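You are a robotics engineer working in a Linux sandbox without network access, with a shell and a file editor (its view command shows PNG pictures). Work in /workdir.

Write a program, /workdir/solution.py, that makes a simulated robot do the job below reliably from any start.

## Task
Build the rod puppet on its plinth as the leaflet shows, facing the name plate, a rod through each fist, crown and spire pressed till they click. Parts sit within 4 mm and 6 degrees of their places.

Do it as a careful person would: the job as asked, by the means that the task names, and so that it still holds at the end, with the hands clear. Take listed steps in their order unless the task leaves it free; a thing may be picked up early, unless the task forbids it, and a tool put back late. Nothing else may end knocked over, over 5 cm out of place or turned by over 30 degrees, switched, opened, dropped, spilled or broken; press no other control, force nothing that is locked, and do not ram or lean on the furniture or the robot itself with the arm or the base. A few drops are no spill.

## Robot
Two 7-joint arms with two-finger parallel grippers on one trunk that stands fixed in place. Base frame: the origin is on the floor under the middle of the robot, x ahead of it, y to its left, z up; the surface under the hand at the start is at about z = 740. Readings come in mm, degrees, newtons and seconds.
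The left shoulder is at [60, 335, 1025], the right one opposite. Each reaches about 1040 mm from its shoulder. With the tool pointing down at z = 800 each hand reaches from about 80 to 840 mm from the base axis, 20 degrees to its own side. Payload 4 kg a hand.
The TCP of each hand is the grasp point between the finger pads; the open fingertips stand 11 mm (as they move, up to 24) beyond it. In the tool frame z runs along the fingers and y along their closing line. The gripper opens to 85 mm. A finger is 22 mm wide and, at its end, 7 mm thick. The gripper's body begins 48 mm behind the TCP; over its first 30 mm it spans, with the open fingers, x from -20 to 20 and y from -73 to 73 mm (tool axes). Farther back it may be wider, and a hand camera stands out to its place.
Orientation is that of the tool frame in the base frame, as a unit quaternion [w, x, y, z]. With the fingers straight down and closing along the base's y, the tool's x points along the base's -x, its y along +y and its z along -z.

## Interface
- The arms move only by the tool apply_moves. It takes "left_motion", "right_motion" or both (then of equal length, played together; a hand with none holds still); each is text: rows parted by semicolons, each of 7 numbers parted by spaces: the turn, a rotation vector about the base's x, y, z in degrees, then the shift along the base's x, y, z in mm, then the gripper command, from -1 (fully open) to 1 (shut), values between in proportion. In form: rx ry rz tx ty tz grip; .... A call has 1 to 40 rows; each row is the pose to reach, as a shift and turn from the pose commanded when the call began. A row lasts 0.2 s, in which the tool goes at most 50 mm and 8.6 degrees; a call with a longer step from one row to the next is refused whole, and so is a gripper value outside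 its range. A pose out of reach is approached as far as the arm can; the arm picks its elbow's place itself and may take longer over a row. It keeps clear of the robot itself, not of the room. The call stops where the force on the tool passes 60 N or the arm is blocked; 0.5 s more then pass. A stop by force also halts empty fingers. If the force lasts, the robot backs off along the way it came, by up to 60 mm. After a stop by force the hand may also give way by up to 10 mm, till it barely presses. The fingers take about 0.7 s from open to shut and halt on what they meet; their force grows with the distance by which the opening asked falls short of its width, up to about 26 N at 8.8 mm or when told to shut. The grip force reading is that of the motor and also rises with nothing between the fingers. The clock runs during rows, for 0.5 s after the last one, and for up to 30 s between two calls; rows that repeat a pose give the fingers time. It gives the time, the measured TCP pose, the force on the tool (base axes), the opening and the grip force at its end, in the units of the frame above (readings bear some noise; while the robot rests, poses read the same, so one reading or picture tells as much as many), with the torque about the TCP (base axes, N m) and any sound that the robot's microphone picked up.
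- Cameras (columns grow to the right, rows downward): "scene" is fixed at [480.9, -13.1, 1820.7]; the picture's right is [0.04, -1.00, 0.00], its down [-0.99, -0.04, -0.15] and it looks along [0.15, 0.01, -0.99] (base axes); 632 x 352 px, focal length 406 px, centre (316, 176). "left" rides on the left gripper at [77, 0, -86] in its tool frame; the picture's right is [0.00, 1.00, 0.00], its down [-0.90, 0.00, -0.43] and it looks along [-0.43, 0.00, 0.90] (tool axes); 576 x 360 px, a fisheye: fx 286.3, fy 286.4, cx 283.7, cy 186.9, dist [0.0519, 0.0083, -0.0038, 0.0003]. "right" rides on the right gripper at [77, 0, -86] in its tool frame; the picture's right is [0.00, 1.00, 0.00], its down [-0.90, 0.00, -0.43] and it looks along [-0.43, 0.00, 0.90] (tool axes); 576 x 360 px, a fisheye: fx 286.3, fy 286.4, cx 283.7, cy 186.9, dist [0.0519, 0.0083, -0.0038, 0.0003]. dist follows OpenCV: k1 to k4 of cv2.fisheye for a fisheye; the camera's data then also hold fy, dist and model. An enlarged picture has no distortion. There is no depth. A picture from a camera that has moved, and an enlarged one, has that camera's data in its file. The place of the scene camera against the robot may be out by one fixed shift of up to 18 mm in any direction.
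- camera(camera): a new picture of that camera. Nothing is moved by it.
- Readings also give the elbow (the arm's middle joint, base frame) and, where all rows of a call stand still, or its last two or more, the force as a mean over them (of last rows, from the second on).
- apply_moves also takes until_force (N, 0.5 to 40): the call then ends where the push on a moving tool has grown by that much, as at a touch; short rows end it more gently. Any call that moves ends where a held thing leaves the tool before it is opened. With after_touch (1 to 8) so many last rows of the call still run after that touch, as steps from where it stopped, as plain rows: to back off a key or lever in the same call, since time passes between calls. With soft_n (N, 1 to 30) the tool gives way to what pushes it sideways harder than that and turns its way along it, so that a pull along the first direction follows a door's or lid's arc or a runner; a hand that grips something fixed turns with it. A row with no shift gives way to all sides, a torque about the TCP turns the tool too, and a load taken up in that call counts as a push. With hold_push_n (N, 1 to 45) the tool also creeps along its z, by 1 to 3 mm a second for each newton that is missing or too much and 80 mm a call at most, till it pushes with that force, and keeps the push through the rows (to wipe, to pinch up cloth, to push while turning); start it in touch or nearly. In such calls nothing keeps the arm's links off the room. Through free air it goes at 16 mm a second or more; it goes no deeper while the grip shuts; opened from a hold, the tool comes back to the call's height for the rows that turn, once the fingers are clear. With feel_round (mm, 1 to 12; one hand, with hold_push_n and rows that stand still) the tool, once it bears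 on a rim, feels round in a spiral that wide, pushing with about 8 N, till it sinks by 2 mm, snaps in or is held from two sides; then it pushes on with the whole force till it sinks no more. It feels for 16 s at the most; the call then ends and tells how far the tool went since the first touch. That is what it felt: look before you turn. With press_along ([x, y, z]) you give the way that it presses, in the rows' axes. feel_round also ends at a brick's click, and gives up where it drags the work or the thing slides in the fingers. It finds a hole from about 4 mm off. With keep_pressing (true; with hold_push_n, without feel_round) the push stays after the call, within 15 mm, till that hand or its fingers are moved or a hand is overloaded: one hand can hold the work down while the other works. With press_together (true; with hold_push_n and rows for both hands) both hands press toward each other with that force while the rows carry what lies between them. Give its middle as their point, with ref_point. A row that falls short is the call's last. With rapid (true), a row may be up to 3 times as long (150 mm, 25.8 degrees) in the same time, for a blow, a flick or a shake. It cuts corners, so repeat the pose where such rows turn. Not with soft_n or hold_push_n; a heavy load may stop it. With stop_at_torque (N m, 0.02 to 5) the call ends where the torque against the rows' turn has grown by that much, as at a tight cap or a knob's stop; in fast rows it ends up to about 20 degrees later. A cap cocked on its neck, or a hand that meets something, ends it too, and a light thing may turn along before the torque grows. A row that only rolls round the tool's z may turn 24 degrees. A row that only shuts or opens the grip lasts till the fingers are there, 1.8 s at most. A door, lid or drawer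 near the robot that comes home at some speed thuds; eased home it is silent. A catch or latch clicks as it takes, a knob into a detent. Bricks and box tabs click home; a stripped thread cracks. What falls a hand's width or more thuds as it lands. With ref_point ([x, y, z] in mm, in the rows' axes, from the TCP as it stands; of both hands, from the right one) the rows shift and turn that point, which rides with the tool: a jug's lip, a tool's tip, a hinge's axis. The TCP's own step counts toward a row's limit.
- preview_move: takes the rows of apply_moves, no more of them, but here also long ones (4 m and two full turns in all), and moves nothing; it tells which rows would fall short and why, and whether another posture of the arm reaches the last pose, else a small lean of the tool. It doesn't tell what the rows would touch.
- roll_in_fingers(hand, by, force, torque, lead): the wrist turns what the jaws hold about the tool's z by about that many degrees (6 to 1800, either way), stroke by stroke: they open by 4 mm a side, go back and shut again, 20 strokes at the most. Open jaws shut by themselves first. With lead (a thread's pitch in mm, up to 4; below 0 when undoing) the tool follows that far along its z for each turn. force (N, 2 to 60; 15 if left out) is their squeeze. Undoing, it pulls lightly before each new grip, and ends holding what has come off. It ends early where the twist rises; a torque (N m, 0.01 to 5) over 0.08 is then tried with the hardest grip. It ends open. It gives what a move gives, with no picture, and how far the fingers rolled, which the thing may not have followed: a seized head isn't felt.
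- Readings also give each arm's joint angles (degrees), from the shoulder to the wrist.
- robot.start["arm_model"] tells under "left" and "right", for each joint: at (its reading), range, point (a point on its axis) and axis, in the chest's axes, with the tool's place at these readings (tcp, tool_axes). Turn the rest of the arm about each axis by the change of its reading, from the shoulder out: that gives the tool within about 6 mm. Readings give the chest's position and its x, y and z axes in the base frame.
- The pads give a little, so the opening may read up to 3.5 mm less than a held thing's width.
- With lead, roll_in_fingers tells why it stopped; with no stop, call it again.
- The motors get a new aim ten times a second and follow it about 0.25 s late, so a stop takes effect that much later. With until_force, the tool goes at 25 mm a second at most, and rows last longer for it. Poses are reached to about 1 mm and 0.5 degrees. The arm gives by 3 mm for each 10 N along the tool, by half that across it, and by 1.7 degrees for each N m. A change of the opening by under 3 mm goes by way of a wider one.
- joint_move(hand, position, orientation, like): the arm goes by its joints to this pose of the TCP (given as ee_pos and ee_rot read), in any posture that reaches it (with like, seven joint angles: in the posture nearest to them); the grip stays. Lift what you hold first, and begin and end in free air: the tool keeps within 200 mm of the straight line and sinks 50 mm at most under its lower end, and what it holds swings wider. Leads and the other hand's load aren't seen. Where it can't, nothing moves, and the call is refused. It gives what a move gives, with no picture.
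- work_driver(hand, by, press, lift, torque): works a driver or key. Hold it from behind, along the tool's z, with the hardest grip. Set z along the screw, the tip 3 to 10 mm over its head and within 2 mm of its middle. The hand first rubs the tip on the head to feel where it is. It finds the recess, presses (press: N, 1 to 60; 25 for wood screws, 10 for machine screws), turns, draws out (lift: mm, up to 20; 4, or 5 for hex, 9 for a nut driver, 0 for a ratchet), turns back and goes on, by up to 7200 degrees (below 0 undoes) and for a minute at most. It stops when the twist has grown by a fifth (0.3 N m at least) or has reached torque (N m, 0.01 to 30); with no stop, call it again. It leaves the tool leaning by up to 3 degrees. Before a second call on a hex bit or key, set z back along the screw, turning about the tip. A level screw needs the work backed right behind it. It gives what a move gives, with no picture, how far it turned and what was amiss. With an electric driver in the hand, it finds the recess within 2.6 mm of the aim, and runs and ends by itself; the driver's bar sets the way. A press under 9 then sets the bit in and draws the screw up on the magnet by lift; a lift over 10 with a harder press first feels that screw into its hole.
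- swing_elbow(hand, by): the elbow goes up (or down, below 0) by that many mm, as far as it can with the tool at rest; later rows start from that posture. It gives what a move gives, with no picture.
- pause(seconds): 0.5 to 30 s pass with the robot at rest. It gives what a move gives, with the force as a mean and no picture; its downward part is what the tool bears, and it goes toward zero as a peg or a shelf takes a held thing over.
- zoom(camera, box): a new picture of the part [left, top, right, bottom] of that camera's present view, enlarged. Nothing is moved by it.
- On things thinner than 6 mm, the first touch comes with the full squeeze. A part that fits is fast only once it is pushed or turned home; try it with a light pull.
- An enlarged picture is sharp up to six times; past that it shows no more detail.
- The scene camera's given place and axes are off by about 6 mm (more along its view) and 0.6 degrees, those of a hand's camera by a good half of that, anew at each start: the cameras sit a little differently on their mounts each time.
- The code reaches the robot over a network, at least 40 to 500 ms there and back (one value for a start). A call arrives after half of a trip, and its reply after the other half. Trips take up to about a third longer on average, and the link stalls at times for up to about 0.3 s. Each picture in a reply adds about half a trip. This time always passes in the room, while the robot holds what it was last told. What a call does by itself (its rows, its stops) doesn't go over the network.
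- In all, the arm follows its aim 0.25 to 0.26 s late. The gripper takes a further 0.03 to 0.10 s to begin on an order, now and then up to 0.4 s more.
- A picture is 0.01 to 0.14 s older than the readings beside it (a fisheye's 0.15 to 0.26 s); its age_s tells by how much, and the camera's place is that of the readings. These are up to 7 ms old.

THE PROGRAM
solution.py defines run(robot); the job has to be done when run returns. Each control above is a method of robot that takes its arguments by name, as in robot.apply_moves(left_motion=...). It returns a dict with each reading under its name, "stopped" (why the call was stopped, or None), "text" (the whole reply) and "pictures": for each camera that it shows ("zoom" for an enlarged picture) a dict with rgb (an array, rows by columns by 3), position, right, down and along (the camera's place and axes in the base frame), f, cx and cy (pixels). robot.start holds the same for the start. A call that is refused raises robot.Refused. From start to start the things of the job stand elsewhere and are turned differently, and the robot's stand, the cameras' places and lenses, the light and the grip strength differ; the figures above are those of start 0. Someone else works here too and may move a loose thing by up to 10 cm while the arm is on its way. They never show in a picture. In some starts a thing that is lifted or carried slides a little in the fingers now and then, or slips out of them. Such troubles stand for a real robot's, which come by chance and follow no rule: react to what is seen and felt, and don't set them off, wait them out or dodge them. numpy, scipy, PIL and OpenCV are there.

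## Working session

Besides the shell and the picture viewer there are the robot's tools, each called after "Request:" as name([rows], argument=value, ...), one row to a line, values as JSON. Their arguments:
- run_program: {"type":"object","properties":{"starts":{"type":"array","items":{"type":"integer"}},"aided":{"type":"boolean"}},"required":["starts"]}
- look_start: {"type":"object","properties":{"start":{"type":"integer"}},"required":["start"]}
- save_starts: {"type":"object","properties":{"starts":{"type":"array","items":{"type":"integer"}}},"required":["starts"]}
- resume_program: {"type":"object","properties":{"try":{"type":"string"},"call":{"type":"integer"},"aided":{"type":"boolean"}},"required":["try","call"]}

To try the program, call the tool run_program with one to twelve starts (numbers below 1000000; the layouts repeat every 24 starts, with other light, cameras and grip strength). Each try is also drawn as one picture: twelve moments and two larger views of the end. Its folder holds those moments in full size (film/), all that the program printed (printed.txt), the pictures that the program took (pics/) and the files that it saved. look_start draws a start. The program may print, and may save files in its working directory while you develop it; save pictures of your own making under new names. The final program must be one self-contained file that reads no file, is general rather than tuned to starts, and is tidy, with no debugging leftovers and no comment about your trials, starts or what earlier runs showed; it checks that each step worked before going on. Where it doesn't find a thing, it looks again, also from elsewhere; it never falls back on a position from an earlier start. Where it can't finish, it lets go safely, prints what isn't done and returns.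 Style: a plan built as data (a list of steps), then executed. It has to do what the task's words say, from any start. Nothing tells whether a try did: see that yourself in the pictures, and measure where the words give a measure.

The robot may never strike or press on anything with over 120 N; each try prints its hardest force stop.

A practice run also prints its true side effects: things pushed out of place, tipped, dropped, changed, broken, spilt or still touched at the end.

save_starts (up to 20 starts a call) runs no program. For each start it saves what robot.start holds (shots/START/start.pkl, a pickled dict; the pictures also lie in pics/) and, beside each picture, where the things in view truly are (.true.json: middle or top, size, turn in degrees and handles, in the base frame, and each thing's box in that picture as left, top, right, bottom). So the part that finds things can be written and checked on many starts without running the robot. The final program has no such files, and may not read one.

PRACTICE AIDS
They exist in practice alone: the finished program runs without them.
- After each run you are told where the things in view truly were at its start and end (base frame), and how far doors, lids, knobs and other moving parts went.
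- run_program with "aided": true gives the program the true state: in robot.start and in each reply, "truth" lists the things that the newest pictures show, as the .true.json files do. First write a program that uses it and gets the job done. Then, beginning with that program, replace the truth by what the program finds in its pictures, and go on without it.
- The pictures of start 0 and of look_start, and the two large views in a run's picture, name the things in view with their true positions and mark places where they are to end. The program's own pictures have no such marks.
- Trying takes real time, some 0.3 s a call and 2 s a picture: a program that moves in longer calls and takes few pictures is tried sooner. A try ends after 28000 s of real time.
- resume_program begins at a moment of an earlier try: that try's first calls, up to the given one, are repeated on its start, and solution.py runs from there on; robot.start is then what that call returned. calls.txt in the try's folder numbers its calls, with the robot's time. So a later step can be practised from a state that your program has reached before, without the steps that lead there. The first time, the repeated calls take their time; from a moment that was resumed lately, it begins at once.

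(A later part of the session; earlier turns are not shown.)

```bash
cd /workdir; cat src/90_plan.py; sed -n 1,330p src/95_work.py
```

```text
# -------------------------------------------------------------------------------------------- plan

@dataclass
class Step:
    """One part and its seat in the puppet's frame.  'through' names what it has to enter on its way
    down, each with the height above the seat at which they meet."""
    name: str
    shape: Shape
    position: tuple
    through: dict
    yaw: float = 0.0
    tenon: bool = False
    clicks: bool = False

    @property
    def seat(self):
        return pose(self.position, rot(Z * self.yaw))

    @property
    def rise(self):
        return max(self.through.values())

    @property
    def mate(self):
        """The name of what the part rests in."""
        return list(self.through)[-1]

    @property
    def touch(self):
        """The force that counts as a touch on the way in."""
        return 2.5 if self.tenon else 4.0

    @property
    def tip(self):
        """The point of the part that goes in first."""
        return -Z * self.rise * self.tenon

    def covers(self, other):
        """Whether this part, once fitted, bars the other's way to its seat."""
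        stacked = self.mate == other.mate == "centre rod" and self.position[2] > other.position[2]
        return stacked or other.name in self.through


PLAN = [
    Step("centre rod", CENTRE_ROD, (0, 0, -25), {"plinth": 25}),
    Step("skirt", SKIRT, (0, 0, 0), {"centre rod": 199}),
    Step("belt", BELT, (0, 0, 95), {"centre rod": 104}),
    Step("torso", TORSO, (0, 0, 109), {"centre rod": 90}),
    Step("wing", WING, (0, 30, 148.8), {"torso": 14}, tenon=True),
    Step("collar", COLLAR, (0, 0, 169), {"centre rod": 30}),
    Step("left upper arm", UPPER_ARM, (28, 0, 162.2), {"torso": 14}, tenon=True),
    Step("right upper arm", UPPER_ARM, (-28, 0, 162.2), {"torso": 14}, yaw=180, tenon=True),
    Step("left forearm", FOREARM, (72, 0, 132.2), {"left upper arm": 14}, tenon=True),
    Step("right forearm", FOREARM, (-72, 0, 132.2), {"right upper arm": 14}, tenon=True),
    Step("left hand rod", HAND_ROD, (72, -50, -22), {"left forearm": 165.7, "plinth": 22}),
    Step("right hand rod", HAND_ROD, (-72, -50, -22), {"right forearm": 165.7, "plinth": 22}),
    Step("head", HEAD, (0, 0, 180), {"centre rod": 19}),
    Step("crown", CROWN, (0, 0, 236), {"head": 10}, clicks=True),
    Step("spire", SPIRE, (0, 0, 266), {"crown": 9}, clicks=True),
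]
STEPS = {step.name: step for step in PLAN}
SEATS = {"plinth": np.eye(4), **{step.name: step.seat for step in PLAN}}

# -------------------------------------------------------------------------------------------- work

HOVER, CLOSE, NEAR, ENTRY = 38.0, 12.0, 5.0, 6.0
MOST_HANDOVERS, ATTEMPTS = 3, 7
TOUCH, CLICK_FORCES = 4.0, (12, 20, 30)
WELL = (2.2, 3.5)
SIGHTLINES = heading(np.arange(-120, 121, 20)[:, None], [-15, -30, -45, -60]).reshape(-1, 3)
GLANCES = (0, -27, 27)
MEETING_SPOTS = [(540, 0, 1060), (520, 110, 1000), (520, -110, 1000), (560, 0, 1150)]
TRAY_MOVES = np.array(list(itertools.product((0, -25, -50, -75, -100, -125, 25), (0, -30, 30, -60, 60), (0, -14, 14, -28, 28))))
TAPS = [(0, 0, 0), (0, 0, 0), (1.4, 0, 0), (-1.4, 0, 0), (0, 1.4, 0), (0, -1.4, 0)]


def in_hand(hand, scale=1.0):
    """How far a load may sit otherwise in the fingers than it is thought to."""
    arm = hand.load.centre - hand.tool[:3, 3]
    return scale * spread([2.5, 1.2, 2.5], np.array([4, 5, 4]) * min(1, 60 / (norm(arm) + 1)), hand.tool[:3, :3], arm)


def leverage(tools):
    """What it costs that these grasps lie off a tenon's axis, where a push on it tilts it."""
    return norm(place(tools, 14 * Z)[:, :2], axis=-1) / 10


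def offset(shape, T, seat):
    """How far a part at this pose is from a seat, in mm and degrees."""
    turn = angle(T[:3, 2], seat[:3, 2]) if shape.round else gap(T, seat)[1]
    return norm(place(T, shape.centre) - place(seat, shape.centre)), turn


@dataclass
class Offer:
    """The grasps by which a hand can take a part; for each its ways there, their costs and the cost of going on."""
    hand: Hand
    part: Body
    tools: np.ndarray
    widths: np.ndarray
    ways: np.ndarray
    costs: np.ndarray
    onward: np.ndarray

    @property
    def totals(self):
        return self.costs + self.onward[:, None]


class Builder:
    """Carries out the steps of the plan."""

    def __init__(self, robot):
        self.setbacks = Trouble, robot.Refused, ValueError
        self.scene = Scene(robot, [Body(step.name, step.shape) for step in PLAN])
        self.hands, self.plinth = self.scene.hands, self.scene.plinth
        self.bodies = {body.name: body for body in self.scene.things}
        self.rng = np.random.default_rng(0)
        self.doubts, self.tray_homes, self.clicked = 0, {}, set()

    def seat(self, step):
        return self.plinth.pose @ step.seat

    def others(self, *bodies):
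        return [b for b in self.scene.known if b not in bodies]

    def varied(self, costs):
        """The costs, shaken the more the oftener the present step has gone wrong."""
        return costs + min(self.doubts, 3) * self.rng.random(np.shape(costs))

    # Choosing hands and grasps

    def placings(self, step, hand, tools, widths):
        """The ways to fit a part by these grasps, and their costs."""
        ways, costs = place_ways(hand, step.shape, self.seat(step), step.rise + HOVER, tools, widths,
                                 self.others(self.bodies[step.name]))
        return ways, costs + step.tenon * leverage(tools)[:, None]

    def takings(self, step, hand, handovers):
        """The best grasps by which a hand could fit a part, or pass it on for so many more handovers:
        tool poses, openings and costs."""
        tools, widths, costs = grasps(step.shape)
        if not handovers:
            costs = costs + self.placings(step, hand, tools, widths)[1].min(1)
        turns = spins(step.shape)[::3]
        rows = shortlist(tools, costs, 60 // min(len(turns), 4), 2.2 if handovers else 1)
        tools, widths, costs = tools[rows], widths[rows], costs[rows]
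        if handovers:
            costs = costs + passing_costs(tools, widths, *self.takings(step, hand.other, handovers - 1))
        rows = np.repeat(np.flatnonzero(np.isfinite(costs)), len(turns))
        return np.tile(turns, (len(rows) // len(turns), 1, 1)) @ tools[rows], widths[rows], costs[rows]

    def lift(self, step, part):
        """How far a part has to be raised to come free."""
        return max(LIFT, step.rise + HOVER) if norm((part.pose - self.seat(step))[:2, 3]) < 10 else LIFT

    def pickings(self, step):
        """The offer of a hand and a part with which a step goes best."""
        parts, offers = [p for p in self.scene.loose if p.shape is step.shape], []
        if not parts:
            raise Lost(f"the {step.name} wasn't found")
        for part, hand in itertools.product(parts, self.hands):
            tools, widths, own = grasps_for(part)
            ways, costs = pick_ways(hand, part, self.lift(step, part), tools, widths, self.scene.known)
            costs += self.varied(own)[:, None]
            if len(rows := shortlist(tools, costs.min(1), 500, 0.4)):
                onward = self.placings(step, hand, tools[rows], widths[rows])[1].min(1)
                offers.append(Offer(hand, part, tools[rows], widths[rows], ways[rows], costs[rows], onward))
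        for handovers, hand in itertools.product(range(MOST_HANDOVERS), self.hands):
            best = min([offer.totals.min() for offer in offers], default=0)
            least = (handovers + 1) * (HANDOVER_COST + 3) + 4 * handovers
            hopeful = [offer for offer in offers if offer.hand is hand and offer.costs.min() + least < best]
            takings = hopeful and self.takings(step, hand.other, handovers)
            for offer in hopeful:
                rows = shortlist(offer.tools, offer.costs.min(1), 30)
                passing = passing_costs(offer.tools[rows], offer.widths[rows], *takings)
                offer.onward[rows] = np.minimum(offer.onward[rows], passing)
        if not any(np.isfinite(offer.totals).any() for offer in offers):
            raise NoWay(f"no hand can pick up the {step.name}")
        return min(offers, key=lambda offer: offer.totals.min())

    # The second hand as an eye

    @staticmethod
    def best_way(hand, ways, costs):
        """The number of the way that a hand would take, and its spheres along it."""
        for best, _, spheres in hand.choices(ways, costs, 2.0):
            return best, spheres
        raise NoWay(f"the {hand.side} hand finds no clear way")

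    def watch(self, hand, sights, spheres, rival=None):
        """Puts a hand clear of the other's spheres along its way, where its camera has a good view of
        some bodies, each given with a point that matters.  It looks across the view of a rival eye,
        or else across its own present one."""
        focus = np.mean([point for _, point in sights], 0)
        busy = spheres.reshape(-1, 4) + [0, 0, 0, 45]
        solids = self.others(hand.other.load, *(body for body, _ in sights))
        now, patches = hand.camera.pose, []
        for body, point in sights:
            points, normals = place(body.pose, body.shape.surface[0][:1500]), body.shape.surface[1][:1500]
            near = np.argsort(norm(points - point, axis=1))[:300:5]
            patches.append((points[near], normals[near] @ body.pose[:3, :3].T))

        def blindness(eye):
            sameness = abs(unit(focus - eye) @ unit(focus - (now[:3, 3] if rival is None else rival)))
            if rival is None and sameness > 0.85:
                return np.inf
            cost = (7 if rival is None else 3) * sameness
            for points, normals in patches:
                facing = np.sum(normals * unit(eye - points), 1) > 0.2
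                cost += 6 * np.mean(np.r_[hidden((points + 3 * normals)[facing], eye, solids, spheres[0]), 1])
            return cost + abs(angle(eye - focus, Z) - 60) / 25 + max(norm(focus - eye), 300) / 250

        poses = hand.viewpoints(focus, SIGHTLINES, [250, 330, 430], GLANCES).reshape(-1, 12 * len(GLANCES), 4, 4)
        poses = poses[hand.reaches(poses.reshape(-1, 1, 4, 4)).reshape(len(poses), -1).any(1)]
        costs = self.varied([blindness(eye) for eye in (poses[:, 0] @ hand.camera.mount)[:, :3, 3]])
        poses, costs = poses.reshape(-1, 4, 4), np.add.outer(costs, np.tile(np.abs(GLANCES) / 50, 12)).ravel()
        if (angle(focus - now[:3, 3], now[:3, :3] @ rot(X * 14) @ Z) < 25 and apart(hand.spheres(), busy) > 0
                and not self.doubts):
            poses, costs = np.concatenate([poses, hand.tool[None]]), np.r_[costs, blindness(now[:3, 3]) - 1.5]
        hand.open()
        try:
            self.scene.go(hand, poses[:, None], costs, 15, busy)
        except NoWay:
            self.scene.park(hand, busy)

    # Taking hold

    def grip(self, hand, part, grasp, width):
        """From a little way back, closes the fingers on a part."""
        way, missed = backed(part.pose @ grasp, [40, 20, 8, 0]), Trouble if part is hand.other.load else Lost
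        if finger_room(way[None], width + FINGER_PLAY, self.others(part))[0] < 0:
            raise Trouble(f"the fingers have no room at the {part.name}")
        hand.slide(way[0], width + FINGER_PLAY, step=12, settle=3)
        hand.slide(way[2], step=4, settle=0, until_force=5)
        hand.slide(shifted(way[3], (hand.aim - hand.tool)[:3, 3]), step=2, until_force=5)
        if gap(hand.tool, way[3])[0] > 3:
            hand.slide(way[0], step=8)
            raise missed(f"the fingers met something on their way to the {part.name}")
        hand.slide(opening=0)
        if not max(width - 5, EMPTY) < hand.width < width + 3:
            hand.slide(opening=max(width, hand.width) + FINGER_PLAY, settle=3)
            hand.slide(way[0], step=8)
            raise missed(f"the fingers didn't close on the {part.name}")
        hand.load, hand.hold, hand.clicked = part, inv(hand.tool) @ part.pose, False

    def approach(self, hand, thing, ways, widths, costs):
        """Goes the cheapest of the ways to a thing and looks at it from close by.  Gives the grasp and its width."""
        ways, widths, costs = ways.reshape(-1, 3, 4, 4), np.repeat(widths, costs.size // len(widths)), costs.ravel()
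        hand.open()
        best, spheres = self.best_way(hand, ways, costs)
        site = ways[best, 1, :3, 3]
        self.watch(hand.other, [(thing, site)], spheres, (ways[best, 0] @ hand.camera.mount)[:3, 3])
        near = [b for b in self.scene.loose if norm((b.centre - site)[:2]) < 230]
        if near and not self.doubts:
            for body in self.scene.missed(self.scene.pictures(extent(*near)), near):
                raise Lost(f"the {body.name} isn't where it was")
        best = self.scene.go(hand, ways, costs)
        grasp, views = inv(thing.pose) @ ways[best, 1], self.scene.pictures(extent(thing, margin=12))
        if (self.scene.locate({thing: spread([2.5, 2.5, 1.5], [2, 2, 3])}, views)[thing].match < SEEN_WELL
                or self.scene.missed(views, [thing])):
            thing.pose = None
            raise Lost(f"the {thing.name} isn't where it was")
        return grasp, widths[best]

    def pick(self, step):
        """Picks up a part for the step, and tells which hand has it."""
        try:
            offer = self.pickings(step)
        except NoWay:
            self.make_room(step)
            offer = self.pickings(step)
        hand, part = offer.hand, self.bodies[step.name]
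        part.pose, offer.part.pose = offer.part.pose, part.pose
        lift = self.lift(step, part)
        self.grip(hand, part, *self.approach(hand, part, offer.ways, offer.widths, offer.totals))
        hand.slide(shifted(hand.aim, lift * Z), step=6)
        return hand

    # Sliding a tray

    def make_room(self, step):
        """Slides a tray as little as will let a hand get at a part that stands on it or lies by it."""
        offers = []
        for part, tray in itertools.product(self.scene.loose, self.scene.trays):
            if part.shape is not step.shape or tray.pose is None or tray.distance(part.centre) > 70:
                continue
            tools, widths, own = grasps_for(part)
            room = finger_room(backed(part.pose @ tools, [0]), widths, [])
            rows = shortlist(tools, np.where((room > 1) | step.shape.round, own, np.inf), 90)
            tools, widths = tools[rows], widths[rows]
            onward = {hand: own[rows] + np.minimum(self.placings(step, hand, tools, widths)[1].min(1), 2 * HANDOVER_COST)
                      for hand in self.hands}
            cargo = [tray, *self.scene.riders(tray)]
            for x, y, turn in TRAY_MOVES[1:]:
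                move, cost = shifted(turned(np.eye(4), Z * turn, tray.centre), [x, y, 0]), math.hypot(x, y) / 25 + abs(turn) / 14
                if cost + 4 < min((offer[0] for offer in offers), default=np.inf) and self.slides_freely(cargo, move):
                    after = {b: Body(b.name, b.shape, move @ b.pose) if b in cargo else b for b in self.scene.known}
                    cost += self.varied(min(np.min(pick_ways(hand, after[part], LIFT, tools, widths, list(after.values()))[1]
                                                   .min(1) + onward[hand]) for hand in self.hands))
                    offers += [(cost, tray, move @ tray.pose)] * bool(np.isfinite(cost))
        for _, tray, target in sorted(offers, key=lambda offer: offer[0])[:6]:
            with contextlib.suppress(NoWay):
                self.tray_homes.setdefault(tray, tray.pose)
                return self.slide_tray(tray, target)
        raise Lost(f"no hand can get at the {step.name}")

    def slides_freely(self, cargo, move):
        """Whether a tray and what it carries stay on the table and come no nearer than 8 mm to anything."""
        points, tray = np.vstack([place(body.pose, body.shape.cloud[::2]) for body in cargo]), cargo[0].pose
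        way = place(between(tray, move @ tray, [0, 0.25, 0.5, 0.75, 1]) @ inv(tray), points)
        free = clearance(way, self.others(*cargo), 8.0, False)
        return free[1:].min() >= free[0] and Evidence([], [], self.scene.table).overhang(way[-1]).max() < 0

    def slide_tray(self, tray, target):
        """Slides a tray by one of its posts to this pose."""
        cargo, (tools, widths, own) = [tray, *self.scene.riders(tray)], grasps(tray.shape)
        there, back = (np.stack([backed(T, [BACK_OFF])[:, 0], T, U], 1) for T, U in itertools.permutations([tray.pose @ tools, target @ tools]))
        costs = {hand: self.varied(own) + way_costs(hand, there, [0], [0, 8, 20, 40, BACK_OFF], widths, self.others(tray))
                 + way_costs(hand, back, [0], [0, 8, 20, 40, BACK_OFF], widths, self.others(*cargo)) for hand in self.hands}
        hand = min(costs, key=lambda h: costs[h].min())
        seats = {body: inv(tray.pose) @ body.pose for body in cargo[1:]}
        self.grip(hand, tray, *self.approach(hand, tray, there, widths, costs[hand]))
        hand.carry(shifted(target, Z * (tray.pose[2, 3] - target[2, 3] + 0.5)), step=3, until_force=15)
        hand.let_go()
        for body, seat in seats.items():
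            body.pose = tray.pose @ seat
        evidence = Evidence(self.scene.pictures(extent(*cargo, margin=25)), self.others(*cargo), self.scene.table)
        found = evidence.polish(tray, evidence.weigh(tray, [tray.pose], standing(tray.shape), 1.5), standing(tray.shape), 1.5)
        if found.quality < FOUND:
            raise Lost(f"the {tray.name} can't be made out")
        for body, seat in {**seats, tray: np.eye(4)}.items():
            body.pose = on_table(found.pose) @ seat

    def put_trays_back(self):
        for tray, home in self.tray_homes.items():
            if tray.pose is not None and np.any(np.greater(gap(tray.pose, home), (28, 16))):
                if self.slides_freely([tray, *self.scene.riders(tray)], home @ inv(tray.pose)):
                    self.slide_tray(tray, home)

    # Changing grasps

    def relay(self, step, hand):
        """Passes the load from hand to hand till it is held in a grasp that serves; tells which hand has it."""
        for _ in range(MOST_HANDOVERS + 1):
            direct = self.placings(step, hand, inv(hand.hold)[None], [hand.width])[1].min()
            if direct < 16 + 3 * self.doubts:
                break
            for handovers in range(MOST_HANDOVERS):
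                tools, widths, costs = self.takings(step, hand.other, handovers)
                costs = self.varied(costs + sharing_costs(inv(hand.hold), hand.width, tools, widths, 3))
                rows = np.argsort(costs)[:min(10, np.sum(costs + HANDOVER_COST < direct))]
                if len(rows) or np.isfinite(direct):
                    break
            else:
                raise Stuck(f"neither hand can fit the {step.name} as it is held")
            if not len(rows):
                break
            hand = self.hand_over(hand, tools[rows], widths[rows], costs[rows])
        return hand

    def hand_over(self, giver, tools, widths, costs):
        """Passes the load to the other hand, which takes it by one of these grasps."""
        taker, part = giver.other, giver.load
        pointings = heading(-giver.chain.outward * np.array([[20], [45], [70], [95]]), [10, -15, -40, -65]).reshape(-1, 1, 3)
        turns = axes_from(pointings, np.cross(pointings, Z)) @ rot(Z * np.arange(0, 360, 30.0)[:, None])
        gives = backed(pose(np.reshape(MEETING_SPOTS, (-1, 1, 3)), turns.reshape(-1, 3, 3)).reshape(-1, 4, 4), [0, BACK_OFF])
        effort = giver.efforts(gives)[0].min(1)
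        gives = gives[np.argsort(effort)[:300]]
        takes = backed(gives[:, :1] @ giver.hold @ tools, [BACK_OFF, 0])
        totals = np.array([taker.efforts(ways)[0].min(1) for ways in takes]) + costs
        totals[clearance(moved(takes[:, :, 0], gripper(85)), self.others(part)) < 15] = np.inf
        busy = self.best_way(giver, gives, totals.min(1))[1].reshape(-1, 4) + [0, 0, 0, 35]
        taker.open()
        if apart(taker.spheres(), busy) < 0:
            self.scene.park(taker, busy)
        meeting = giver.go(gives, totals.min(1), 25)
        best = taker.go(takes[meeting, :, :1], totals[meeting], 3)
        views = self.scene.pictures(extent(part, margin=22))
        self.scene.seek_load(giver, views)
        if self.scene.locate({part: in_hand(giver)}, views)[part].match < SEEN_WELL:
            raise Trouble(f"the {part.name} can't be made out in the fingers")
        if np.isinf(sharing_costs(inv(giver.hold), giver.width, tools[[best]], widths[[best]], 1)[0]):
            raise Trouble(f"the {part.name} has slid in the fingers")
        self.grip(taker, part, tools[best], widths[best])
        giver.let_go()
        return taker

    def set_down(self, hand):
        """Lays the load on a free spot of the table."""
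        part, shape = hand.load, hand.load.shape
        spots = SPOTS[::5, ::5].reshape(-1, 3) + Z * (TABLE_Z + 10)
```

```bash
cd /workdir; sed -n 331,700p src/95_work.py; cat dev/tail.py; cat dev/ed.py
```

```text
        spots = spots[Evidence([], [], self.scene.table).overhang(spots) < -shape.radius - 40]
        spots = spots[clearance(spots[:, None], self.others(part), 200.0, False) > shape.radius + 25]
        if not len(spots):
            raise NoWay(f"there is no room to lay the {part.name} down")
        turns = rot(Z * self.rng.uniform(0, 360, (1500, 1))) @ np.tile(rests(shape), (5, 1, 1))
        places = spots[self.rng.integers(len(spots), size=len(turns))] - turns @ shape.centre
        drops = self.rng.choice([0, 0, 10, 25], len(turns))
        places[:, 2] = TABLE_Z + drops - (turns[:, 2] @ shape.cloud.T).min(1)
        at = pose(places, turns) @ inv(hand.hold)
        ways = np.stack([shifted(at, 45 * Z), at, backed(at, [BACK_OFF])[:, 0]], 1)
        costs = way_costs(hand, ways, [0, 20], [0, 20, BACK_OFF], np.full(len(ways), hand.width), self.others(part))
        self.scene.park(hand.other, hand.spheres())
        best = hand.go(ways, costs + drops / 2)
        hand.slide(shifted(ways[best, 1], 12 * Z), step=4, until_force=TOUCH)
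        hand.slide(shifted(hand.aim, -20 * Z), step=1, until_force=TOUCH)
        hand.let_go()

    # Fitting a part

    def rest(self, step):
        """The step's seat on what carries it, as that stands now."""
        carrier = self.bodies[step.mate] if step.tenon else self.plinth
        return carrier.pose @ inv(SEATS[carrier.name]) @ step.seat

    def anchor(self, body, scale=1.0):
        """Takes a built part to rest on its seat, and tells how far its play may have taken it from there."""
        if body is self.plinth:
            return spread([1.5, 1.5, 0.5], [0.1, 0.1, 0.5]) * scale
        step = STEPS[body.name]
        aside, above = norm(step.position[:2]), step.position[2]
        body.pose = pose(self.rest(step)[:3, 3], body.pose[:3, :3])
        return spread([0.6 + above / 150 + aside / 60] * 2 + [0.5 + aside / 80], scale * np.array([1.5, 1.5, 4]),
                      arm=body.centre - body.pose[:3, 3])

    def entry(self, step, mate):
        """The pose at which the part's tip just meets its mate as that stands now."""
        met = mate.pose @ inv(SEATS[mate.name]) @ shifted(step.seat, step.through[mate.name] * Z)
        spun = self.bodies[step.name].pose if step.shape.round else self.seat(step)
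        return met if step.tenon else pose(met[:3, 3], rot(swing(spun[:3, 2], Z)) @ spun[:3, :3])

    def goal(self, step, mate):
        """The pose at which the part sits in its mate, with the mate drawn straight as far as it is loose."""
        T, seat = self.entry(step, mate) @ pose(-step.through[mate.name] * Z), self.seat(step)
        if step.tenon:
            return turned(T, Z * rotvec(seat[:3, :3] @ T[:3, :3].T)[2], mate.pose[:3, 3])
        return T if step.clicks else shifted(T, (seat - T)[:3, 3] * [1, 1, 0])

    def sight(self, step, hand, mate, scale, earlier=()):
        """Measures the load against its mate.  Gives the views and the doubt that is left, in mm."""
        part, gate = hand.load, place(self.entry(step, mate), step.tip)
        views = [*earlier, *self.scene.pictures(extent(part, mate, self.plinth),
                                                np.vstack([box_round(p, 32, 70) for p in (gate, place(part.pose, step.tip))]))]
        if scale >= 1:
            self.scene.seek_load(hand, views)
        fits = self.scene.locate({part: in_hand(hand, scale), **{b: self.anchor(b, scale) for b in (mate, self.plinth)}}, views)
        for body in (part, mate):
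            if fits[body].match < SEEN_WELL and fits[body].length > 30:
                raise (Trouble if body is part else Lost)(f"the {body.name} can't be made out")
        errors = fits[part].errors_at(place(part.pose, step.tip)) - fits[mate].errors_at(gate)
        return views, norm(errors[:2], 2)

    def line_up(self, step, hand, mate, twice):
        """Brings the load's tip close over the place where it enters the mate."""
        for scale, height in ((1, CLOSE), (0.6, NEAR), (0.4, NEAR), (0.4, NEAR)):
            views, doubt = self.sight(step, hand, mate, scale)
            wanted = self.entry(step, mate) @ pose(height * Z)
            miss, turn = place(wanted, step.tip) - place(hand.load.pose, step.tip), gap(wanted, hand.load.pose)[1]
            if norm(miss[:2]) < 2 + doubt and abs(miss[2]) < 15 and turn < 2.5:
                break
            if turn > 6 and np.isinf(self.placings(step, hand, inv(hand.hold)[None], [hand.width])[1].min()):
                raise Trouble(f"the {step.name} has turned in the fingers")
            hand.carry(wanted, step=3, until_force=step.touch)
            views = ()
        for again in (twice, False):
            if again or doubt > (0.27 if step.tenon else 0.45):
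                sights = [(body, place(self.entry(step, mate), step.tip)) for body in (hand.load, mate)]
                with contextlib.suppress(NoWay):
                    self.watch(hand.other, sights, hand.spheres(loaded=False)[None])
                views, doubt = self.sight(step, hand, mate, 0.7, views)
                doubt *= 0.7
        hand.carry(self.entry(step, mate) @ pose(NEAR * Z), step=2, until_force=step.touch)

    def lower(self, hand, target, step, idle, slack, force):
        """Lowers the load to a pose, giving way to what pushes it aside.  Tells whether it came within
        the slack of it, and by how much it gave way."""
        give = np.zeros(3)
        for _ in range(6):
            stopped = hand.carry(shifted(target, give), step=step, until_force=force)["stopped"]
            if not stopped or hand.load.pose[2, 3] - target[2, 3] < slack:
                return True, give
            hand.rest()
            side = (hand.force - idle) * [1, 1, 0]
            if norm(side) < 2.2 or norm(give) > 4:
                break
            give = give + unit(side) * np.clip(0.2 * norm(side), 0.6, 1.5)
            hand.slide(shifted(hand.aim, 0.5 * Z + unit(side) * 0.6), step=1)
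            step = min(step, 2)
        return False, give

    def enter(self, step, hand, mate):
        """Gets the load's tip into the mate; gives the force on the free hand and how far it was led aside."""
        for attempt, tap in enumerate(np.array(TAPS)):
            self.line_up(step, hand, mate, attempt == 1)
            entry = shifted(self.entry(step, mate), tap)
            hand.carry(entry @ pose(2 * Z), step=1, until_force=step.touch)
            hand.rest()
            idle, depth = hand.force, 4 if step.clicks else ENTRY
            done, give = self.lower(hand, entry @ pose(-depth * Z), 0.55, idle, 1.3, step.touch)
            if done:
                return idle, tap + give
            hand.carry(entry @ pose(NEAR * Z), step=2)
        raise Trouble(f"the {step.name} doesn't go into the {mate.name}")

    def press(self, step, hand, goal):
        """Presses the load home till it clicks."""
        for force in CLICK_FORCES:
            if not hand.clicked:
                hand.carry(shifted(goal, -(3 + 0.8 * force) * Z), step=0.9, until_force=force)
                hand.slide(pose(hand.tool[:3, 3] + 2 * Z, hand.aim[:3, :3]), step=2)
        if hand.clicked:
            self.clicked.add(step.name)

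    def settle(self, step, hand, goal, idle):
        """Takes the load the last of its way; where it sticks, looks, sets it straight and pushes harder."""
        if step.clicks:
            return self.press(step, hand, goal)
        for force in (step.touch, 5, 8):
            self.lower(hand, shifted(goal, -4 * Z), 0.7, idle, 5.5, force)
            if (hand.load.pose - goal)[2, 3] > 1.5:
                self.sight(step, hand, self.bodies[step.mate], 1)
                goal = self.goal(step, self.bodies[step.mate])
            if (rise := (hand.load.pose - goal)[2, 3]) <= 1.5:
                return
            hand.carry(shifted(goal, rise * Z), step=1, until_force=force)
        if rise > 12:
            raise Trouble(f"the {step.name} sticks above its seat")

    def insert(self, step, hand):
        """Lowers the load from over its seat, through all its mates, until it rests."""
        heights = [rise + CLOSE for rise in step.through.values()][1:] + [0]
        for name, height in zip(step.through, heights):
            mate = self.bodies[name]
            idle, give = self.enter(step, hand, mate)
            goal = shifted(self.goal(step, mate), give * (name == "plinth" or step.tenon or step.clicks))
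            if (hand.load.pose - goal)[2, 3] > height + 12:
                goal = shifted(goal, self.lower(hand, shifted(goal, (height or 7) * Z), 4, idle, 5, step.touch)[1])
        self.settle(step, hand, goal, idle)

    def fit_part(self, step, hand):
        """Carries the load to the puppet, fits it and lets go."""
        part = hand.load
        ways, costs = (v[0] for v in self.placings(step, hand, inv(hand.hold)[None], [hand.width]))
        best, spheres = self.best_way(hand, ways, costs := self.varied(costs))
        there = Body(part.name, part.shape, ways[best, 0] @ hand.hold)
        sights = [(there, place(there.pose, step.tip))]
        sights += [(self.bodies[name], place(self.seat(step), step.tip + rise * Z)) for name, rise in step.through.items()]
        self.watch(hand.other, sights, spheres[:, :len(hand.spheres(loaded=False))], (ways[best, 0] @ hand.camera.mount)[:3, 3])
        top = ways[self.scene.go(hand, ways, costs), 0, 2, 3]
        try:
            self.insert(step, hand)
        except Trouble:
            if hand.load:
                hand.slide(shifted(hand.aim, Z * max(top - hand.aim[2, 3], 0)), step=5, until_force=10)
            else:
                hand.let_go(20)
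            raise
        hand.let_go()

    # Checking

    def placed(self, step):
        """Whether a part for the step stands in its mate; if so, it becomes the step's part."""
        part = self.bodies[step.name]
        for found in self.scene.loose:
            if found.shape is step.shape and np.all(np.less(offset(step.shape, found.pose, self.seat(step)), (12, 25))):
                part.pose, found.pose = found.pose, part.pose
                return True
        return False

    def sits(self, step, height=4.0, turn=6.0):
        """Whether a part that stands in its mate is far enough down and turned rightly."""
        T = self.bodies[step.name].pose
        return (T is not None and self.bodies[step.mate].pose is not None and (T - self.rest(step))[2, 3] < height
                and (step.shape.round or abs(rotvec(T[:3, :3] @ self.seat(step)[:3, :3].T)[2]) < turn))

    def home(self, step, *limits):
        return self.sits(step, *limits) and (step.name in self.clicked or not step.clicks)

    def check(self, step):
        """Looks whether the part that was let go stands in its mate."""
        part, mate = self.bodies[step.name], self.bodies[next(iter(step.through))]
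        views = self.scene.pictures(extent(part, mate, self.plinth), extent(part, margin=20))
        spreads = {part: spread([1.5, 1.5, 2], 2.5), **{body: self.anchor(body) for body in (mate, self.plinth)}}
        if (self.scene.locate(spreads, views)[part].match < SEEN_WELL
                or np.any(np.greater(offset(step.shape, part.pose, self.seat(step)), (12, 25)))):
            part.pose = None
            raise Lost(f"the {step.name} doesn't stand in its place")

    def adjust(self, step):
        """Takes hold of a part where it stands, turns it straight and pushes it home."""
        part, (tools, widths, own) = self.bodies[step.name], grasps(step.shape)
        offers = {hand: pick_ways(hand, part, 0, tools, widths, self.scene.known) for hand in self.hands}
        own = self.varied(own + step.tenon * leverage(tools))[:, None]
        hand = min(offers, key=lambda h: np.min(offers[h][1] + own))
        ways, costs = offers[hand]
        grasp, width = self.approach(hand, part, ways, widths, costs + own)
        if self.home(step, *WELL):
            return
        self.grip(hand, part, grasp, width)
        try:
            hand.rest()
            idle, T = hand.force, part.pose
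            turn = 0 if step.shape.round else rotvec(self.seat(step)[:3, :3] @ T[:3, :3].T)[2]
            hand.carry(T := turned(T, Z * turn, T[:3, 3]), step=1, until_force=6)
            self.settle(step, hand, shifted(T, Z * min((self.rest(step) - T)[2, 3], 0)), idle)
        finally:
            hand.let_go()
        self.check(step)

    def inspect(self):
        """Measures the whole puppet from all the sides that the hands can get to, and forgets the
        parts that aren't there.  The centre rod is hidden by then."""
        views, built = [], self.scene.built
        for azimuth, elevation in ((-55, -25), (-5, -35)):
            for hand in self.hands:
                views += self.scene.visit(hand, place(self.plinth.pose, 150 * Z), azimuth, elevation, extent(*built),
                                          extent(self.plinth, *built), distance=330)
        spreads = {body: spread([1.5, 1.5, 0.7], [1.5, 1.5, 3]) for body in built[1:]}
        fits = self.scene.locate({self.plinth: self.anchor(self.plinth), **spreads}, views)
        for body in spreads:
            if fits[body].match < FOUND and fits[body].length > 300:
                body.pose = None

    # Going through the plan

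    def attempt(self, step):
        if not self.placed(step) or self.doubts == 3 and not self.sits(step):
            built = [body.name for body in (self.plinth, *self.scene.built) if body.pose is not None]
            if not set(step.through) <= set(built) or any(STEPS[name].covers(step) for name in built[1:]):
                raise NoWay(f"the seat of the {step.name} isn't ready for it")
            hand = next((h for h in self.hands if h.load), None) or self.pick(step)
            self.fit_part(step, self.relay(step, hand))
            self.check(step)
        for _ in range(2):
            if not self.home(step, *WELL):
                with contextlib.suppress(NoWay):
                    self.adjust(step)
        if not self.sits(step) or not self.home(step) and self.doubts < 2:
            raise Trouble(f"the {step.name} isn't home")

    def carry_out(self, step):
        """Does one step; after a trouble it looks again and tries another way."""
        lost, stuck = self.scene.unseen.pose is not None, False
        for self.doubts in range(ATTEMPTS):
            try:
                for hand in self.hands:
                    if hand.load and (stuck or self.doubts == 4):
                        self.set_down(hand)
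                        lost = True
                    hand.open()
                if lost:
                    self.scene.survey([(step.shape, step.seat)])
                lost = stuck = False
                self.attempt(step)
                break
            except self.setbacks as trouble:
                print(f"{step.name}: {trouble}")
                lost, stuck = lost or isinstance(trouble, Lost), isinstance(trouble, Stuck)
        else:
            raise Trouble(f"the {step.name} couldn't be fitted")
        self.scene.built.append(self.bodies[step.name])
        self.doubts = 0
        with contextlib.suppress(*self.setbacks):
            self.put_trays_back()

    def finish(self):
        """Looks the puppet over, and does those steps again whose parts have moved since."""
        self.inspect()
        for step in PLAN:
            if not self.sits(step, 3, 4.5):
                self.scene.built = [body for body in self.scene.built if body.name != step.name]
                with contextlib.suppress(Trouble):
                    self.carry_out(step)

    def undone(self):
        return [step.name for step in PLAN if self.bodies[step.name] not in self.scene.built or not self.home(step)]

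    def stand_clear(self):
        """Lays down what is still held, puts the trays back and takes both hands away."""
        for hand in self.hands * 3:
            with contextlib.suppress(*self.setbacks):
                if hand.load:
                    self.set_down(hand)
        with contextlib.suppress(*self.setbacks):
            self.put_trays_back()
        for hand in self.hands * 2:
            with contextlib.suppress(*self.setbacks):
                self.scene.park(hand)


def run(robot):
    builder = Builder(robot)
    try:
        for step in PLAN:
            builder.carry_out(step)
        builder.finish()
    except builder.setbacks as trouble:
        print(f"Stopped, as {trouble}.")
    finally:
        builder.stand_clear()
    undone = builder.undone()
    print("Not done: " + ", ".join(undone) if undone else "The puppet is built.")

# ---------------------------------------------------------------- development tail (not in the final program)
import pickle, time, os, json, resource, traceback
np.set_printoptions(suppress=True, linewidth=200, precision=2)
TRUE_NAMES = {'puppet plinth': PLINTH, 'centre rod': CENTRE_ROD, 'carved skirt': SKIRT, 'carved belt': BELT, 'painted torso': TORSO, 'gilt back wing': WING, 'gilt collar': COLLAR, 'white-faced head': HEAD, 'upper arm': UPPER_ARM, 'forearm': FOREARM, 'hand rod': HAND_ROD, 'gilt crown': CROWN, 'crown spire': SPIRE}
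class Spy:
    def __init__(s, robot):
        s._r = robot; s.start = robot.start; s.Refused = robot.Refused; s.log = open('log.txt', 'w'); s.n = 0; s.t = 0; s.last_truth = None; s.t0 = time.time()
    def note(s, *a):
        print('   #', *a, file=s.log, flush=True)
    def __getattr__(s, name):
        f = getattr(s._r, name)
        def g(**k):
            d = {a: (v if not a.endswith('motion') else f"{v.count(';')+1}r " + ' '.join(f'{float(x):.1f}' for x in v.split(';')[-1].split())) if a not in ('position', 'like', 'orientation') else np.round(v, 0 if a != 'orientation' else 2).tolist() for a, v in k.items()}
            try: r = f(**k)
            except s.Refused as e:
                s.n += 1
                print('REFUSED', name, *d.values(), e, file=s.log, flush=True); raise
            s.n += 1; s.t = r.get('time_s', s.t)
            side = k.get('hand') or next((a[:-7] for a in k if a.endswith('motion')), None)
            out = {a[len(side) + 1:]: r[a] for a in r if side and a in (side + '_ee_pos', side + '_force', side + '_width')}
            if name == 'pause': out = {a: r[a] for a in ('left_force', 'right_force')}
            if name == 'joint_move': out['dq'] = round(abs(np.array(r[side + '_joint angles']) - k['like']).max())
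            extra = {a: r[a] for a in r if not a.startswith(('left_', 'right_', 'chest')) and 'joints allow' not in a and a not in ('text', 'pictures', 'time_s', 'truth') and r[a]}
            print(s.n, f'{s.t:.0f}s', name, (side or '')[:1].upper() if name == 'apply_moves' else '', *d.values(), '->', *out.values(), extra or '', file=s.log, flush=True)
            if any(w in r['text'] for w in ('click', 'thud', 'crack')) and not extra: s.note('TEXT', r['text'][-300:])
            if r.get('truth'):
                t = r['truth']; s.last_truth = t['things'] if isinstance(t, dict) else t
            return r
        return g
def pack(v, **extra):
    p = dict(v.lens); p['rgb'] = cv2.imencode('.png', v.rgb)[1]
    return dict(picture=p, camera=v.camera.hand.side, screens=v.screens.astype('f4'), correction=v.camera.correction, **extra)
def against_truth(robot, b):
    near = [x for x in robot.last_truth or [] if TRUE_NAMES.get(x['name']) is b.shape]
    if not near or b.pose is None: return ''
    x = min(near, key=lambda x: norm(b.centre - x['centre']))
    yaw = '' if b.shape.round else f" yaw{wrap(np.degrees(np.arctan2(b.pose[1, 0], b.pose[0, 0])) - x['yaw']):+.0f}"
    return f"E={np.round(b.centre - x['centre'], 1)}{yaw} tilt {angle(b.pose[:3, 2], Z):.0f}/{x['tilt']}"
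def instrument(robot):
    os.makedirs('looks', exist_ok=True); count = [0]
    locate = Scene.locate
    def spy_locate(scene, spreads, views):
        before = {b.name: b.pose for b in scene.known}
        out = locate(scene, spreads, views); count[0] += 1
        pickle.dump(dict(views=[pack(v) for v in views], before=before, spreads={b.name: r for b, r in spreads.items()}, tools={h.side: h.tool for h in scene.hands}, loads={h.side: h.load and h.load.name for h in scene.hands}, after={b.name: b.pose for b in spreads}, truth=robot.last_truth), open(f'looks/{count[0]:03}.pkl', 'wb'))
        for b, f in out.items():
            if b.name != 'plinth' or f.match < .7 or norm(b.centre - place(before[b.name], b.shape.centre)) > 1:
                robot.note(f"look {count[0]}: {b.name} m={f.match:.2f} L={f.length:.0f} d={np.round(b.centre - place(before[b.name], b.shape.centre), 1)} r={np.round(rotvec(b.pose[:3, :3] @ before[b.name][:3, :3].T), 1)}", against_truth(robot, b))
        return out
    Scene.locate = spy_locate
    missed = Scene.missed
    def spy_missed(scene, views, bodies):
        out = missed(scene, views, bodies)
        if out:
            count[0] += 1
            pickle.dump(dict(views=[pack(v) for v in views], before={b.name: b.pose for b in scene.known}, truth=robot.last_truth), open(f'looks/{count[0]:03}.pkl', 'wb'))
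            robot.note(f'look {count[0]}: MISSED', [(b.name, against_truth(robot, b)) for b in out])
        return out
    Scene.missed = spy_missed
    pictures = Scene._pictures; visits = []
    def visit(*a):
        V = pictures(*a); visits.append([pack(v) for v in V]); return V
    Scene._pictures = staticmethod(visit)
    survey = Scene.survey
    def spy_survey(scene, *a, **k):
        visits.clear()
        try: return survey(scene, *a, **k)
        finally:
            pickle.dump(dict(visits=visits, truth=robot.last_truth, after={b.name: b.pose for b in scene.things}), open(f'visits{scene.surveys if scene.surveys > 1 else ""}.pkl', 'wb')); visits.clear()
            robot.note('surveyed; missing:', [b.name for b in scene.things if b.pose is None])
            pickle.dump(dict(poses={b.name: b.pose for b in scene.things}, table=scene.table), open(f'scene{scene.surveys}.pkl', 'wb'))
    Scene.survey = spy_survey
    seek = Scene.seek_load
    def spy_seek(scene, hand, views):
        T = hand.load.pose; seek(scene, hand, views)
        if hand.load.pose is not T: robot.note('SLID', np.round(hand.load.centre - place(T, hand.load.shape.centre), 1), round(gap(T, hand.load.pose)[1]), 'deg')
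    Scene.seek_load = spy_seek
    def traced(cls, name):
        plain = getattr(cls, name)
        def g(self, *a, **k):
            c = time.process_time(); robot.note('>', name, *[getattr(x, 'side', None) or x.name for x in a if hasattr(x, 'side') or hasattr(x, 'name')])
            try: out = plain(self, *a, **k)
            except Exception as e:
                if not getattr(e, 'noted', 0): robot.note('!!', name, type(e).__name__, e); e.noted = 1
                raise
            finally:
                if time.process_time() - c > 4: robot.note('<', name, f'cpu {time.process_time() - c:.0f}')
            if name == 'sight': robot.note(f'doubt {out[1]:.2f}')
            return out
        setattr(cls, name, g)
    for name in ('pickings', 'watch', 'grip', 'hand_over', 'set_down', 'sight', 'enter', 'press', 'fit_part', 'check', 'inspect', 'adjust', 'settle', 'make_room', 'slide_tray'):
        if hasattr(Builder, name): traced(Builder, name)
    grip = Builder.grip
    def spy_grip(self, hand, part, grasp, width, *a, **k):
        robot.note(f'grasp at {grasp[:3, 3].round(0)} z={grasp[:3, 2]} y={grasp[:3, 1]} w={width:.1f}; world z={(part.pose @ grasp)[:3, 2]}')
        return grip(self, hand, part, grasp, width, *a, **k)
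    Builder.grip = spy_grip
    carry_out = Builder.carry_out
    def spy_carry_out(self, step):
        sc = self.scene
        state = dict(n=robot.n, start={k: robot.start[k] for k in robot.start if k != 'truth'}, poses={b.name: b.pose for b in sc.things + [sc.unseen]}, built=[b.name for b in sc.built], table=sc.table, surveys=sc.surveys, tray_homes={t.name: T for t, T in self.tray_homes.items()}, clicked=set(self.clicked),
                     hands=[dict(aim=h.aim, opening=h.opening, correction=h.camera.correction, colour_table=h.camera.colour_table, extra=getattr(h, 'dev_state', None)) for h in sc.hands])
        pickle.dump(state, open(f'state_{PLAN.index(step):02}.pkl', 'wb'))
        robot.note(f'===== {PLAN.index(step)} {step.name}  call {robot.n} sim {robot.t:.0f} real {time.time() - robot.t0:.0f} cpu {time.process_time():.0f} mem {resource.getrusage(0).ru_maxrss // 1024}')
        if PLAN.index(step) >= DEV.get('stop', 99): raise Trouble('dev stop')
        if DEV.get('survey_only'):
            sc.survey([(step.shape, step.seat)]); raise SystemError('surveyed')
        return carry_out(self, step)
    Builder.carry_out = spy_carry_out
DEV = json.load(open('/workdir/dev/dev.json')) if os.path.exists('/workdir/dev/dev.json') else {}
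ATTEMPTS = DEV.get('attempts', ATTEMPTS)
_plain_run = run
def run(robot):
    resumed = robot.start.get('time_s', 0) > 0
    robot = Spy(robot); instrument(robot)
    try:
        if resumed:
            state = pickle.load(open(DEV['state'], 'rb')); now = robot.start; robot.start = state['start']; robot.n = state['n']
            init = Builder.__init__
            def restored(self, r):
                init(self, r); sc = self.scene
                for b in sc.things + [sc.unseen]: b.pose = state['poses'][b.name]
                sc.built = [self.bodies[n] for n in state['built']]; sc.table = state['table']; sc.surveys = state['surveys']; self.clicked = state.get('clicked', set()); self.tray_homes = {self.bodies[n]: T for n, T in state.get('tray_homes', {}).items()}
                for h, d in zip(sc.hands, state['hands']):
                    h.aim, h.opening, h.camera.correction, h.camera.colour_table = d['aim'], d['opening'], d['correction'], d['colour_table']
                sc.hands[0].rest()
            Builder.__init__ = restored
            inner = Builder.carry_out
            Builder.carry_out = lambda self, step: None if step.name in state['built'] and self.bodies[step.name] in self.scene.built else inner(self, step)
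        _plain_run(robot)
    except Exception:
        robot.note(traceback.format_exc()); print(traceback.format_exc()[-600:] if 'surveyed' not in traceback.format_exc() else 'surveyed')
    robot.note(f'===== end call {robot.n} sim {robot.t:.0f} real {time.time() - robot.t0:.0f} cpu {time.process_time():.0f} mem {resource.getrusage(0).ru_maxrss // 1024}')
def sub(p, *pairs):
    s=open(p).read()
    for a,b in zip(pairs[::2],pairs[1::2]):
        assert s.count(a)==1,(p,a,s.count(a))
        s=s.replace(a,b)
    open(p,'w').write(s)
def block(p,start,end,new):
    s=open(p).read();a=s.index(start);b=s.index(end,a) if end else len(s);open(p,'w').write(s[:a]+new+s[b:])
H,SC,G,PL,W,V,SE,M,R=['/workdir/src/'+n+'.py' for n in '55_hand 60_scene 65_grasps 90_plan 95_work 40_vision 45_search 25_models 50_room'.split()]
```

```bash
cd /workdir; cat dev/log.sh; cat dev/t31.py; grep -h "reach" runs/025_start{78,91}/log.txt | cut -c1-420 | head -8; cat dev/par.sh; cat dev/smoke.py
```

```text
#!/bin/bash
# usage: dev/log.sh START|RUNDIR step[-step] [width] : the log of these steps
if [ -d "/workdir/runs/$1" ]; then d=/workdir/runs/$1; else d=$(ls -d /workdir/runs/*_start$1 | tail -1); fi
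a=${2%-*}; b=${2#*-}
awk -v a=$a -v b=$b '/=====/{k=($3=="end")?k:$3} k>=a&&k<=b' $d/log.txt | grep -v -e ' zoom' -e ' camera' -e ' pause' -e '# < ' -e '> sight' ${JM:--e joint_move} | sed -E 's/(joint_move +[a-z]+) \[[^]]*\] \[[^]]*\] \[[^]]*\]/\1/; s/\.0([], ])/\1/g; s/([0-9]\.[0-9][0-9])[0-9]+/\1/g; s/\{.stopped.: "stopped in row ([0-9]+) [^:]*: the force on the tool changed[^}]*\}/TOUCH \1/; s/apply_moves/mv/; s/joint_move/jm/; s/, /,/g; s/ +/ /g; s/\[ /[/g; s/-0 /0 /g; s/\. / /g; s/\.\]/]/g; s/^ # //' | cut -c1-${3:-170}
from t23 import *
import re
def upto(run,k,marker,nth=0):
    """builder with both hands where they were at a marker in the log of step k"""
    robot,b,sc=restore(run,k);L=open(f'runs/{run}/log.txt').read();L=L[:L.index(f'===== {k} ')]+marker.join(L[L.index(f'===== {k} '):].split(marker)[:nth+1]);H={h.side:h for h in sc.hands};state={}
    for l in L.split('\n'):
        if m:=re.match(r'\d+ \d+s joint_move +(\w+) \[(.*?)\] \[(.*?)\] \[(.*?)\] -> \[(.*?)\] \[.*?\] (\S+)',l):
            w,x,y,z=np.array(m[3].split(','),float);state[m[1]]=[pose(np.array(m[5].split(','),float),Rotation.from_quat([x,y,z,w]).as_matrix()),np.array(m[4].split(','),float),float(m[6])]
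        elif m:=re.match(r'\d+ \d+s apply_moves (.) \d+r (.*?) -> \[(.*?)\] \[.*?\] (\S+)',l):
            s=state.get({'L':'left','R':'right'}[m[1]])
            if s: s[0]=pose(np.array(m[3].split(','),float),rot(np.array(m[2].split()[:3],float))@s[0][:3,:3]);s[2]=float(m[4])
        elif m:=re.search(r'grasp at \[(.*?)\] z=\[(.*?)\] y=\[(.*?)\]',l): G=pose(np.array(m[1].split(),float),axes_from(*(np.array(m[i].split(),float) for i in(2,3))))
        elif m:=re.search(r'> grip (\w+) (.*)',l): holder,name=m[1],m[2]
    for side,(T,q,w) in state.items():
        h=H[side];Q=h.chain.postures(T);robot.set(side,T,Q[norm(Q-q,axis=1).argmin()]);robot.r[side+'_width']=w
    h=H[holder];h.load=b.bodies[name];h.hold=inv(G);robot.r[holder+'_shut']=True;h.opening=0
    for x in sc.hands: x.read(robot.r);x.aim=x.tool
    return robot,b,sc,h
if __name__=='__main__':
  for run,k in (('025_start91',7),('025_start89',5)):
    robot,b,sc,h=upto(run,k,'!! fit_part');step=PLAN[k]
    if k==7:
        P=[p for p in sc.parts if p.shape is UPPER_ARM and p is not h.load];print([(p.name,p.centre) for p in P])
    ways,costs=(v[0] for v in b.placings(step,h,inv(h.hold)[None],[h.width]));print(costs,'now',h.q.round(),h.clearance(h.q,h.tool))
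    for i,qq,_ in itertools.islice(h.choices(ways,costs,4,h.other.spheres()),6):
        t=time.time();r=h._route(qq[0],*WIDE_BERTH);r2=h._route(qq[0],*NARROW_BERTH);print(qq[0].round(),h.clearance(qq[0]),clearance(h.spheres(qq[0],ways[i,0]),h.obstacles),r and len(r),r2 and len(r2),round(time.time()-t,1))
174 377s apply_moves L 40r 0.1 0.1 0.0 0.3 -0.2 -185.6 1.0 4.0 -> [714.9, -56.0, 946.6] [-0.4, 0.3, -0.7] 55.1 {'left hand out of reach, approached as far as the arm can': 'row 17 (row 17: the arm would meet the other arm; short by 5.0 mm and 0.0 degrees)'}
175 380s apply_moves L 40r 0.1 0.2 0.2 0.1 -0.6 -66.9 1.0 4.0 -> [714.9, -56.5, 938.4] [-0.6, 0.1, -0.9] 55.1 {'left hand out of reach, approached as far as the arm can': 'row 6 (row 6: the arm would meet the other arm; short by 3.0 mm and 0.0 degrees)'}
182 399s apply_moves L 40r -0.2 0.0 -0.1 -0.5 -0.3 -143.9 1.0 5 -> [715.4, -57.9, 939.0] [-0.5, 0.1, -0.6] 55.1 {'left hand out of reach, approached as far as the arm can': 'row 17 (row 17: the arm would meet the other arm; short by 6.0 mm and 0.0 degrees)'}
189 418s apply_moves L 40r 0.1 0.1 -0.0 0.1 -0.2 -145.1 1.0 8 -> [714.0, -57.4, 938.6] [-0.4, -0.6, -1.1] 55.1 {'left hand out of reach, approached as far as the arm can': 'row 17 (row 17: the arm would meet the other arm; short by 5.0 mm and 0.0 degrees)'}
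196 449s apply_moves L 40r 0.0 0.0 0.0 0.0 0.0 412.3 1.0 10 -> [712.8, -56.3, 1387.8] [1.0, 0.4, -0.9] 54.6 {'left hand out of reach, approached as far as the arm can': 'row 38 (row 38: joint 4 at its end (1 is at the shoulder); short by 11.0 mm and 0.0 degrees)'}
224 509s apply_moves L 40r 0.2 0.1 -0.0 0.6 0.6 -185.8 1.0 4.0 -> [714.9, -57.3, 938.5] [0.2, -1.0, -0.2] 54.6 {'left hand out of reach, approached as far as the arm can': 'row 18 (row 18: the arm would meet the other arm; short by 5.0 mm and 0.0 degrees)'}
225 510s apply_moves L 40r -0.1 0.4 0.0 0.2 -0.1 -62.7 1.0 4.0 -> [714.9, -57.5, 939.1] [-0.1, -0.1, 0.7] 54.6 {'left hand out of reach, approached as far as the arm can': 'row 3 (row 3: the arm would meet the other arm; short by 4.0 mm and 0.0 degrees)'}
232 528s apply_moves L 40r -0.0 -0.2 0.1 0.1 -0.3 -143.8 1.0 5 -> [715.5, -57.0, 937.1] [1.7, 0.2, -1.8] 54.6 {'left hand out of reach, approached as far as the arm can': 'row 17 (row 17: the arm would meet the other arm; short by 4.0 mm and 0.0 degrees)'}
#!/bin/bash
# usage: par.sh STEPS starts...
steps=$1; shift; cd /workdir; printf '%s\n' "$@" | xargs -P2 -I{} sh -c "timeout 500 python3 dev/smoke.py {} $steps > /tmp/sm{}.txt 2>&1"; for s in "$@"; do grep -v ^total /tmp/sm$s.txt | sed 's/-0 /0 /g; s/\[ /[/g; s/  */ /g; s/\.\]/]/g'; done
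# plans the whole job on a kinematic robot with perfect vision
from real import *
import lib,traceback
n=int(sys.argv[1]);robot=Fake(n);b=Builder(robot);sc=b.scene;set_real(sc,n)
def locate(spreads,views): return {x:Fit(1,100,np.eye(6),np.eye(6)*.1,x.centre) for x in spreads}
sc.locate=locate;sc.missed=lambda *a:[];sc.pictures=lambda *a:[]
sc.survey=lambda *a:None;sc.seek_load=lambda *a:None
Evidence.weigh=lambda s,b,P,*a:Find(1,1,1,P[0])
st=b.slide_tray
def slide(tray,T):log.append(f'TRAY {(T-tray.pose)[:2,3].round()} {rotvec(T[:3,:3]@tray.pose[:3,:3].T)[2]:.0f}');st(tray,T)
b.slide_tray=slide
for h in sc.hands: sc.park(h)
log=[]
grip=b.grip
def g(hand,part,grasp,width,*a,**k):
    robot.grip=width;robot.r['heard']='snap';log.append(f"{hand.side[0]} at{grasp[:3,3].round(0)} z{grasp[:3,2].round(1)} y{grasp[:3,1].round(1)} w{width:.0f}".replace('. ',' ').replace('  ',' '));return grip(hand,part,grasp,width,*a,**k)
b.grip=g
lib.ATTEMPTS=3;b.check=lambda s:setattr(b.bodies[s.name],"pose",b.seat(s))
att=b.attempt
def attempt(step):
    try: att(step)
    except Trouble as e: print('   ',type(e).__name__,'>'.join(f'{f.name}:{f.lineno}' for f in traceback.extract_tb(e.__traceback__)[2:]));raise
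b.attempt=attempt
only=[int(a) for a in sys.argv[2].split(',')] if len(sys.argv)>2 else range(15)
for k,step in enumerate(PLAN):
    if k>max(only): break
    if k not in only:
        [sc.park(h) for h in sc.hands if norm(h.tool[:2,3]-sc.plinth.pose[:2,3])<250];p=b.bodies[step.name];p.pose=b.seat(step);sc.built.append(p);continue
    t=time.time();t0=robot.r['time_s'];log.clear()
    try: b.carry_out(step)
    except Trouble as e:
        print('FAILED',e);p=b.bodies[step.name];p.pose=b.seat(step);sc.built.append(p)
        for h in sc.hands:h.load=None
    print(f"{n} {step.name:16} cpu {time.time()-t:3.0f} sim {robot.r['time_s']-t0:4.0f}",' | '.join(log),flush=True)
import resource;print('total',robot.r['time_s'],'cpu',time.process_time(),'mem',resource.getrusage(0).ru_maxrss//1024)
```

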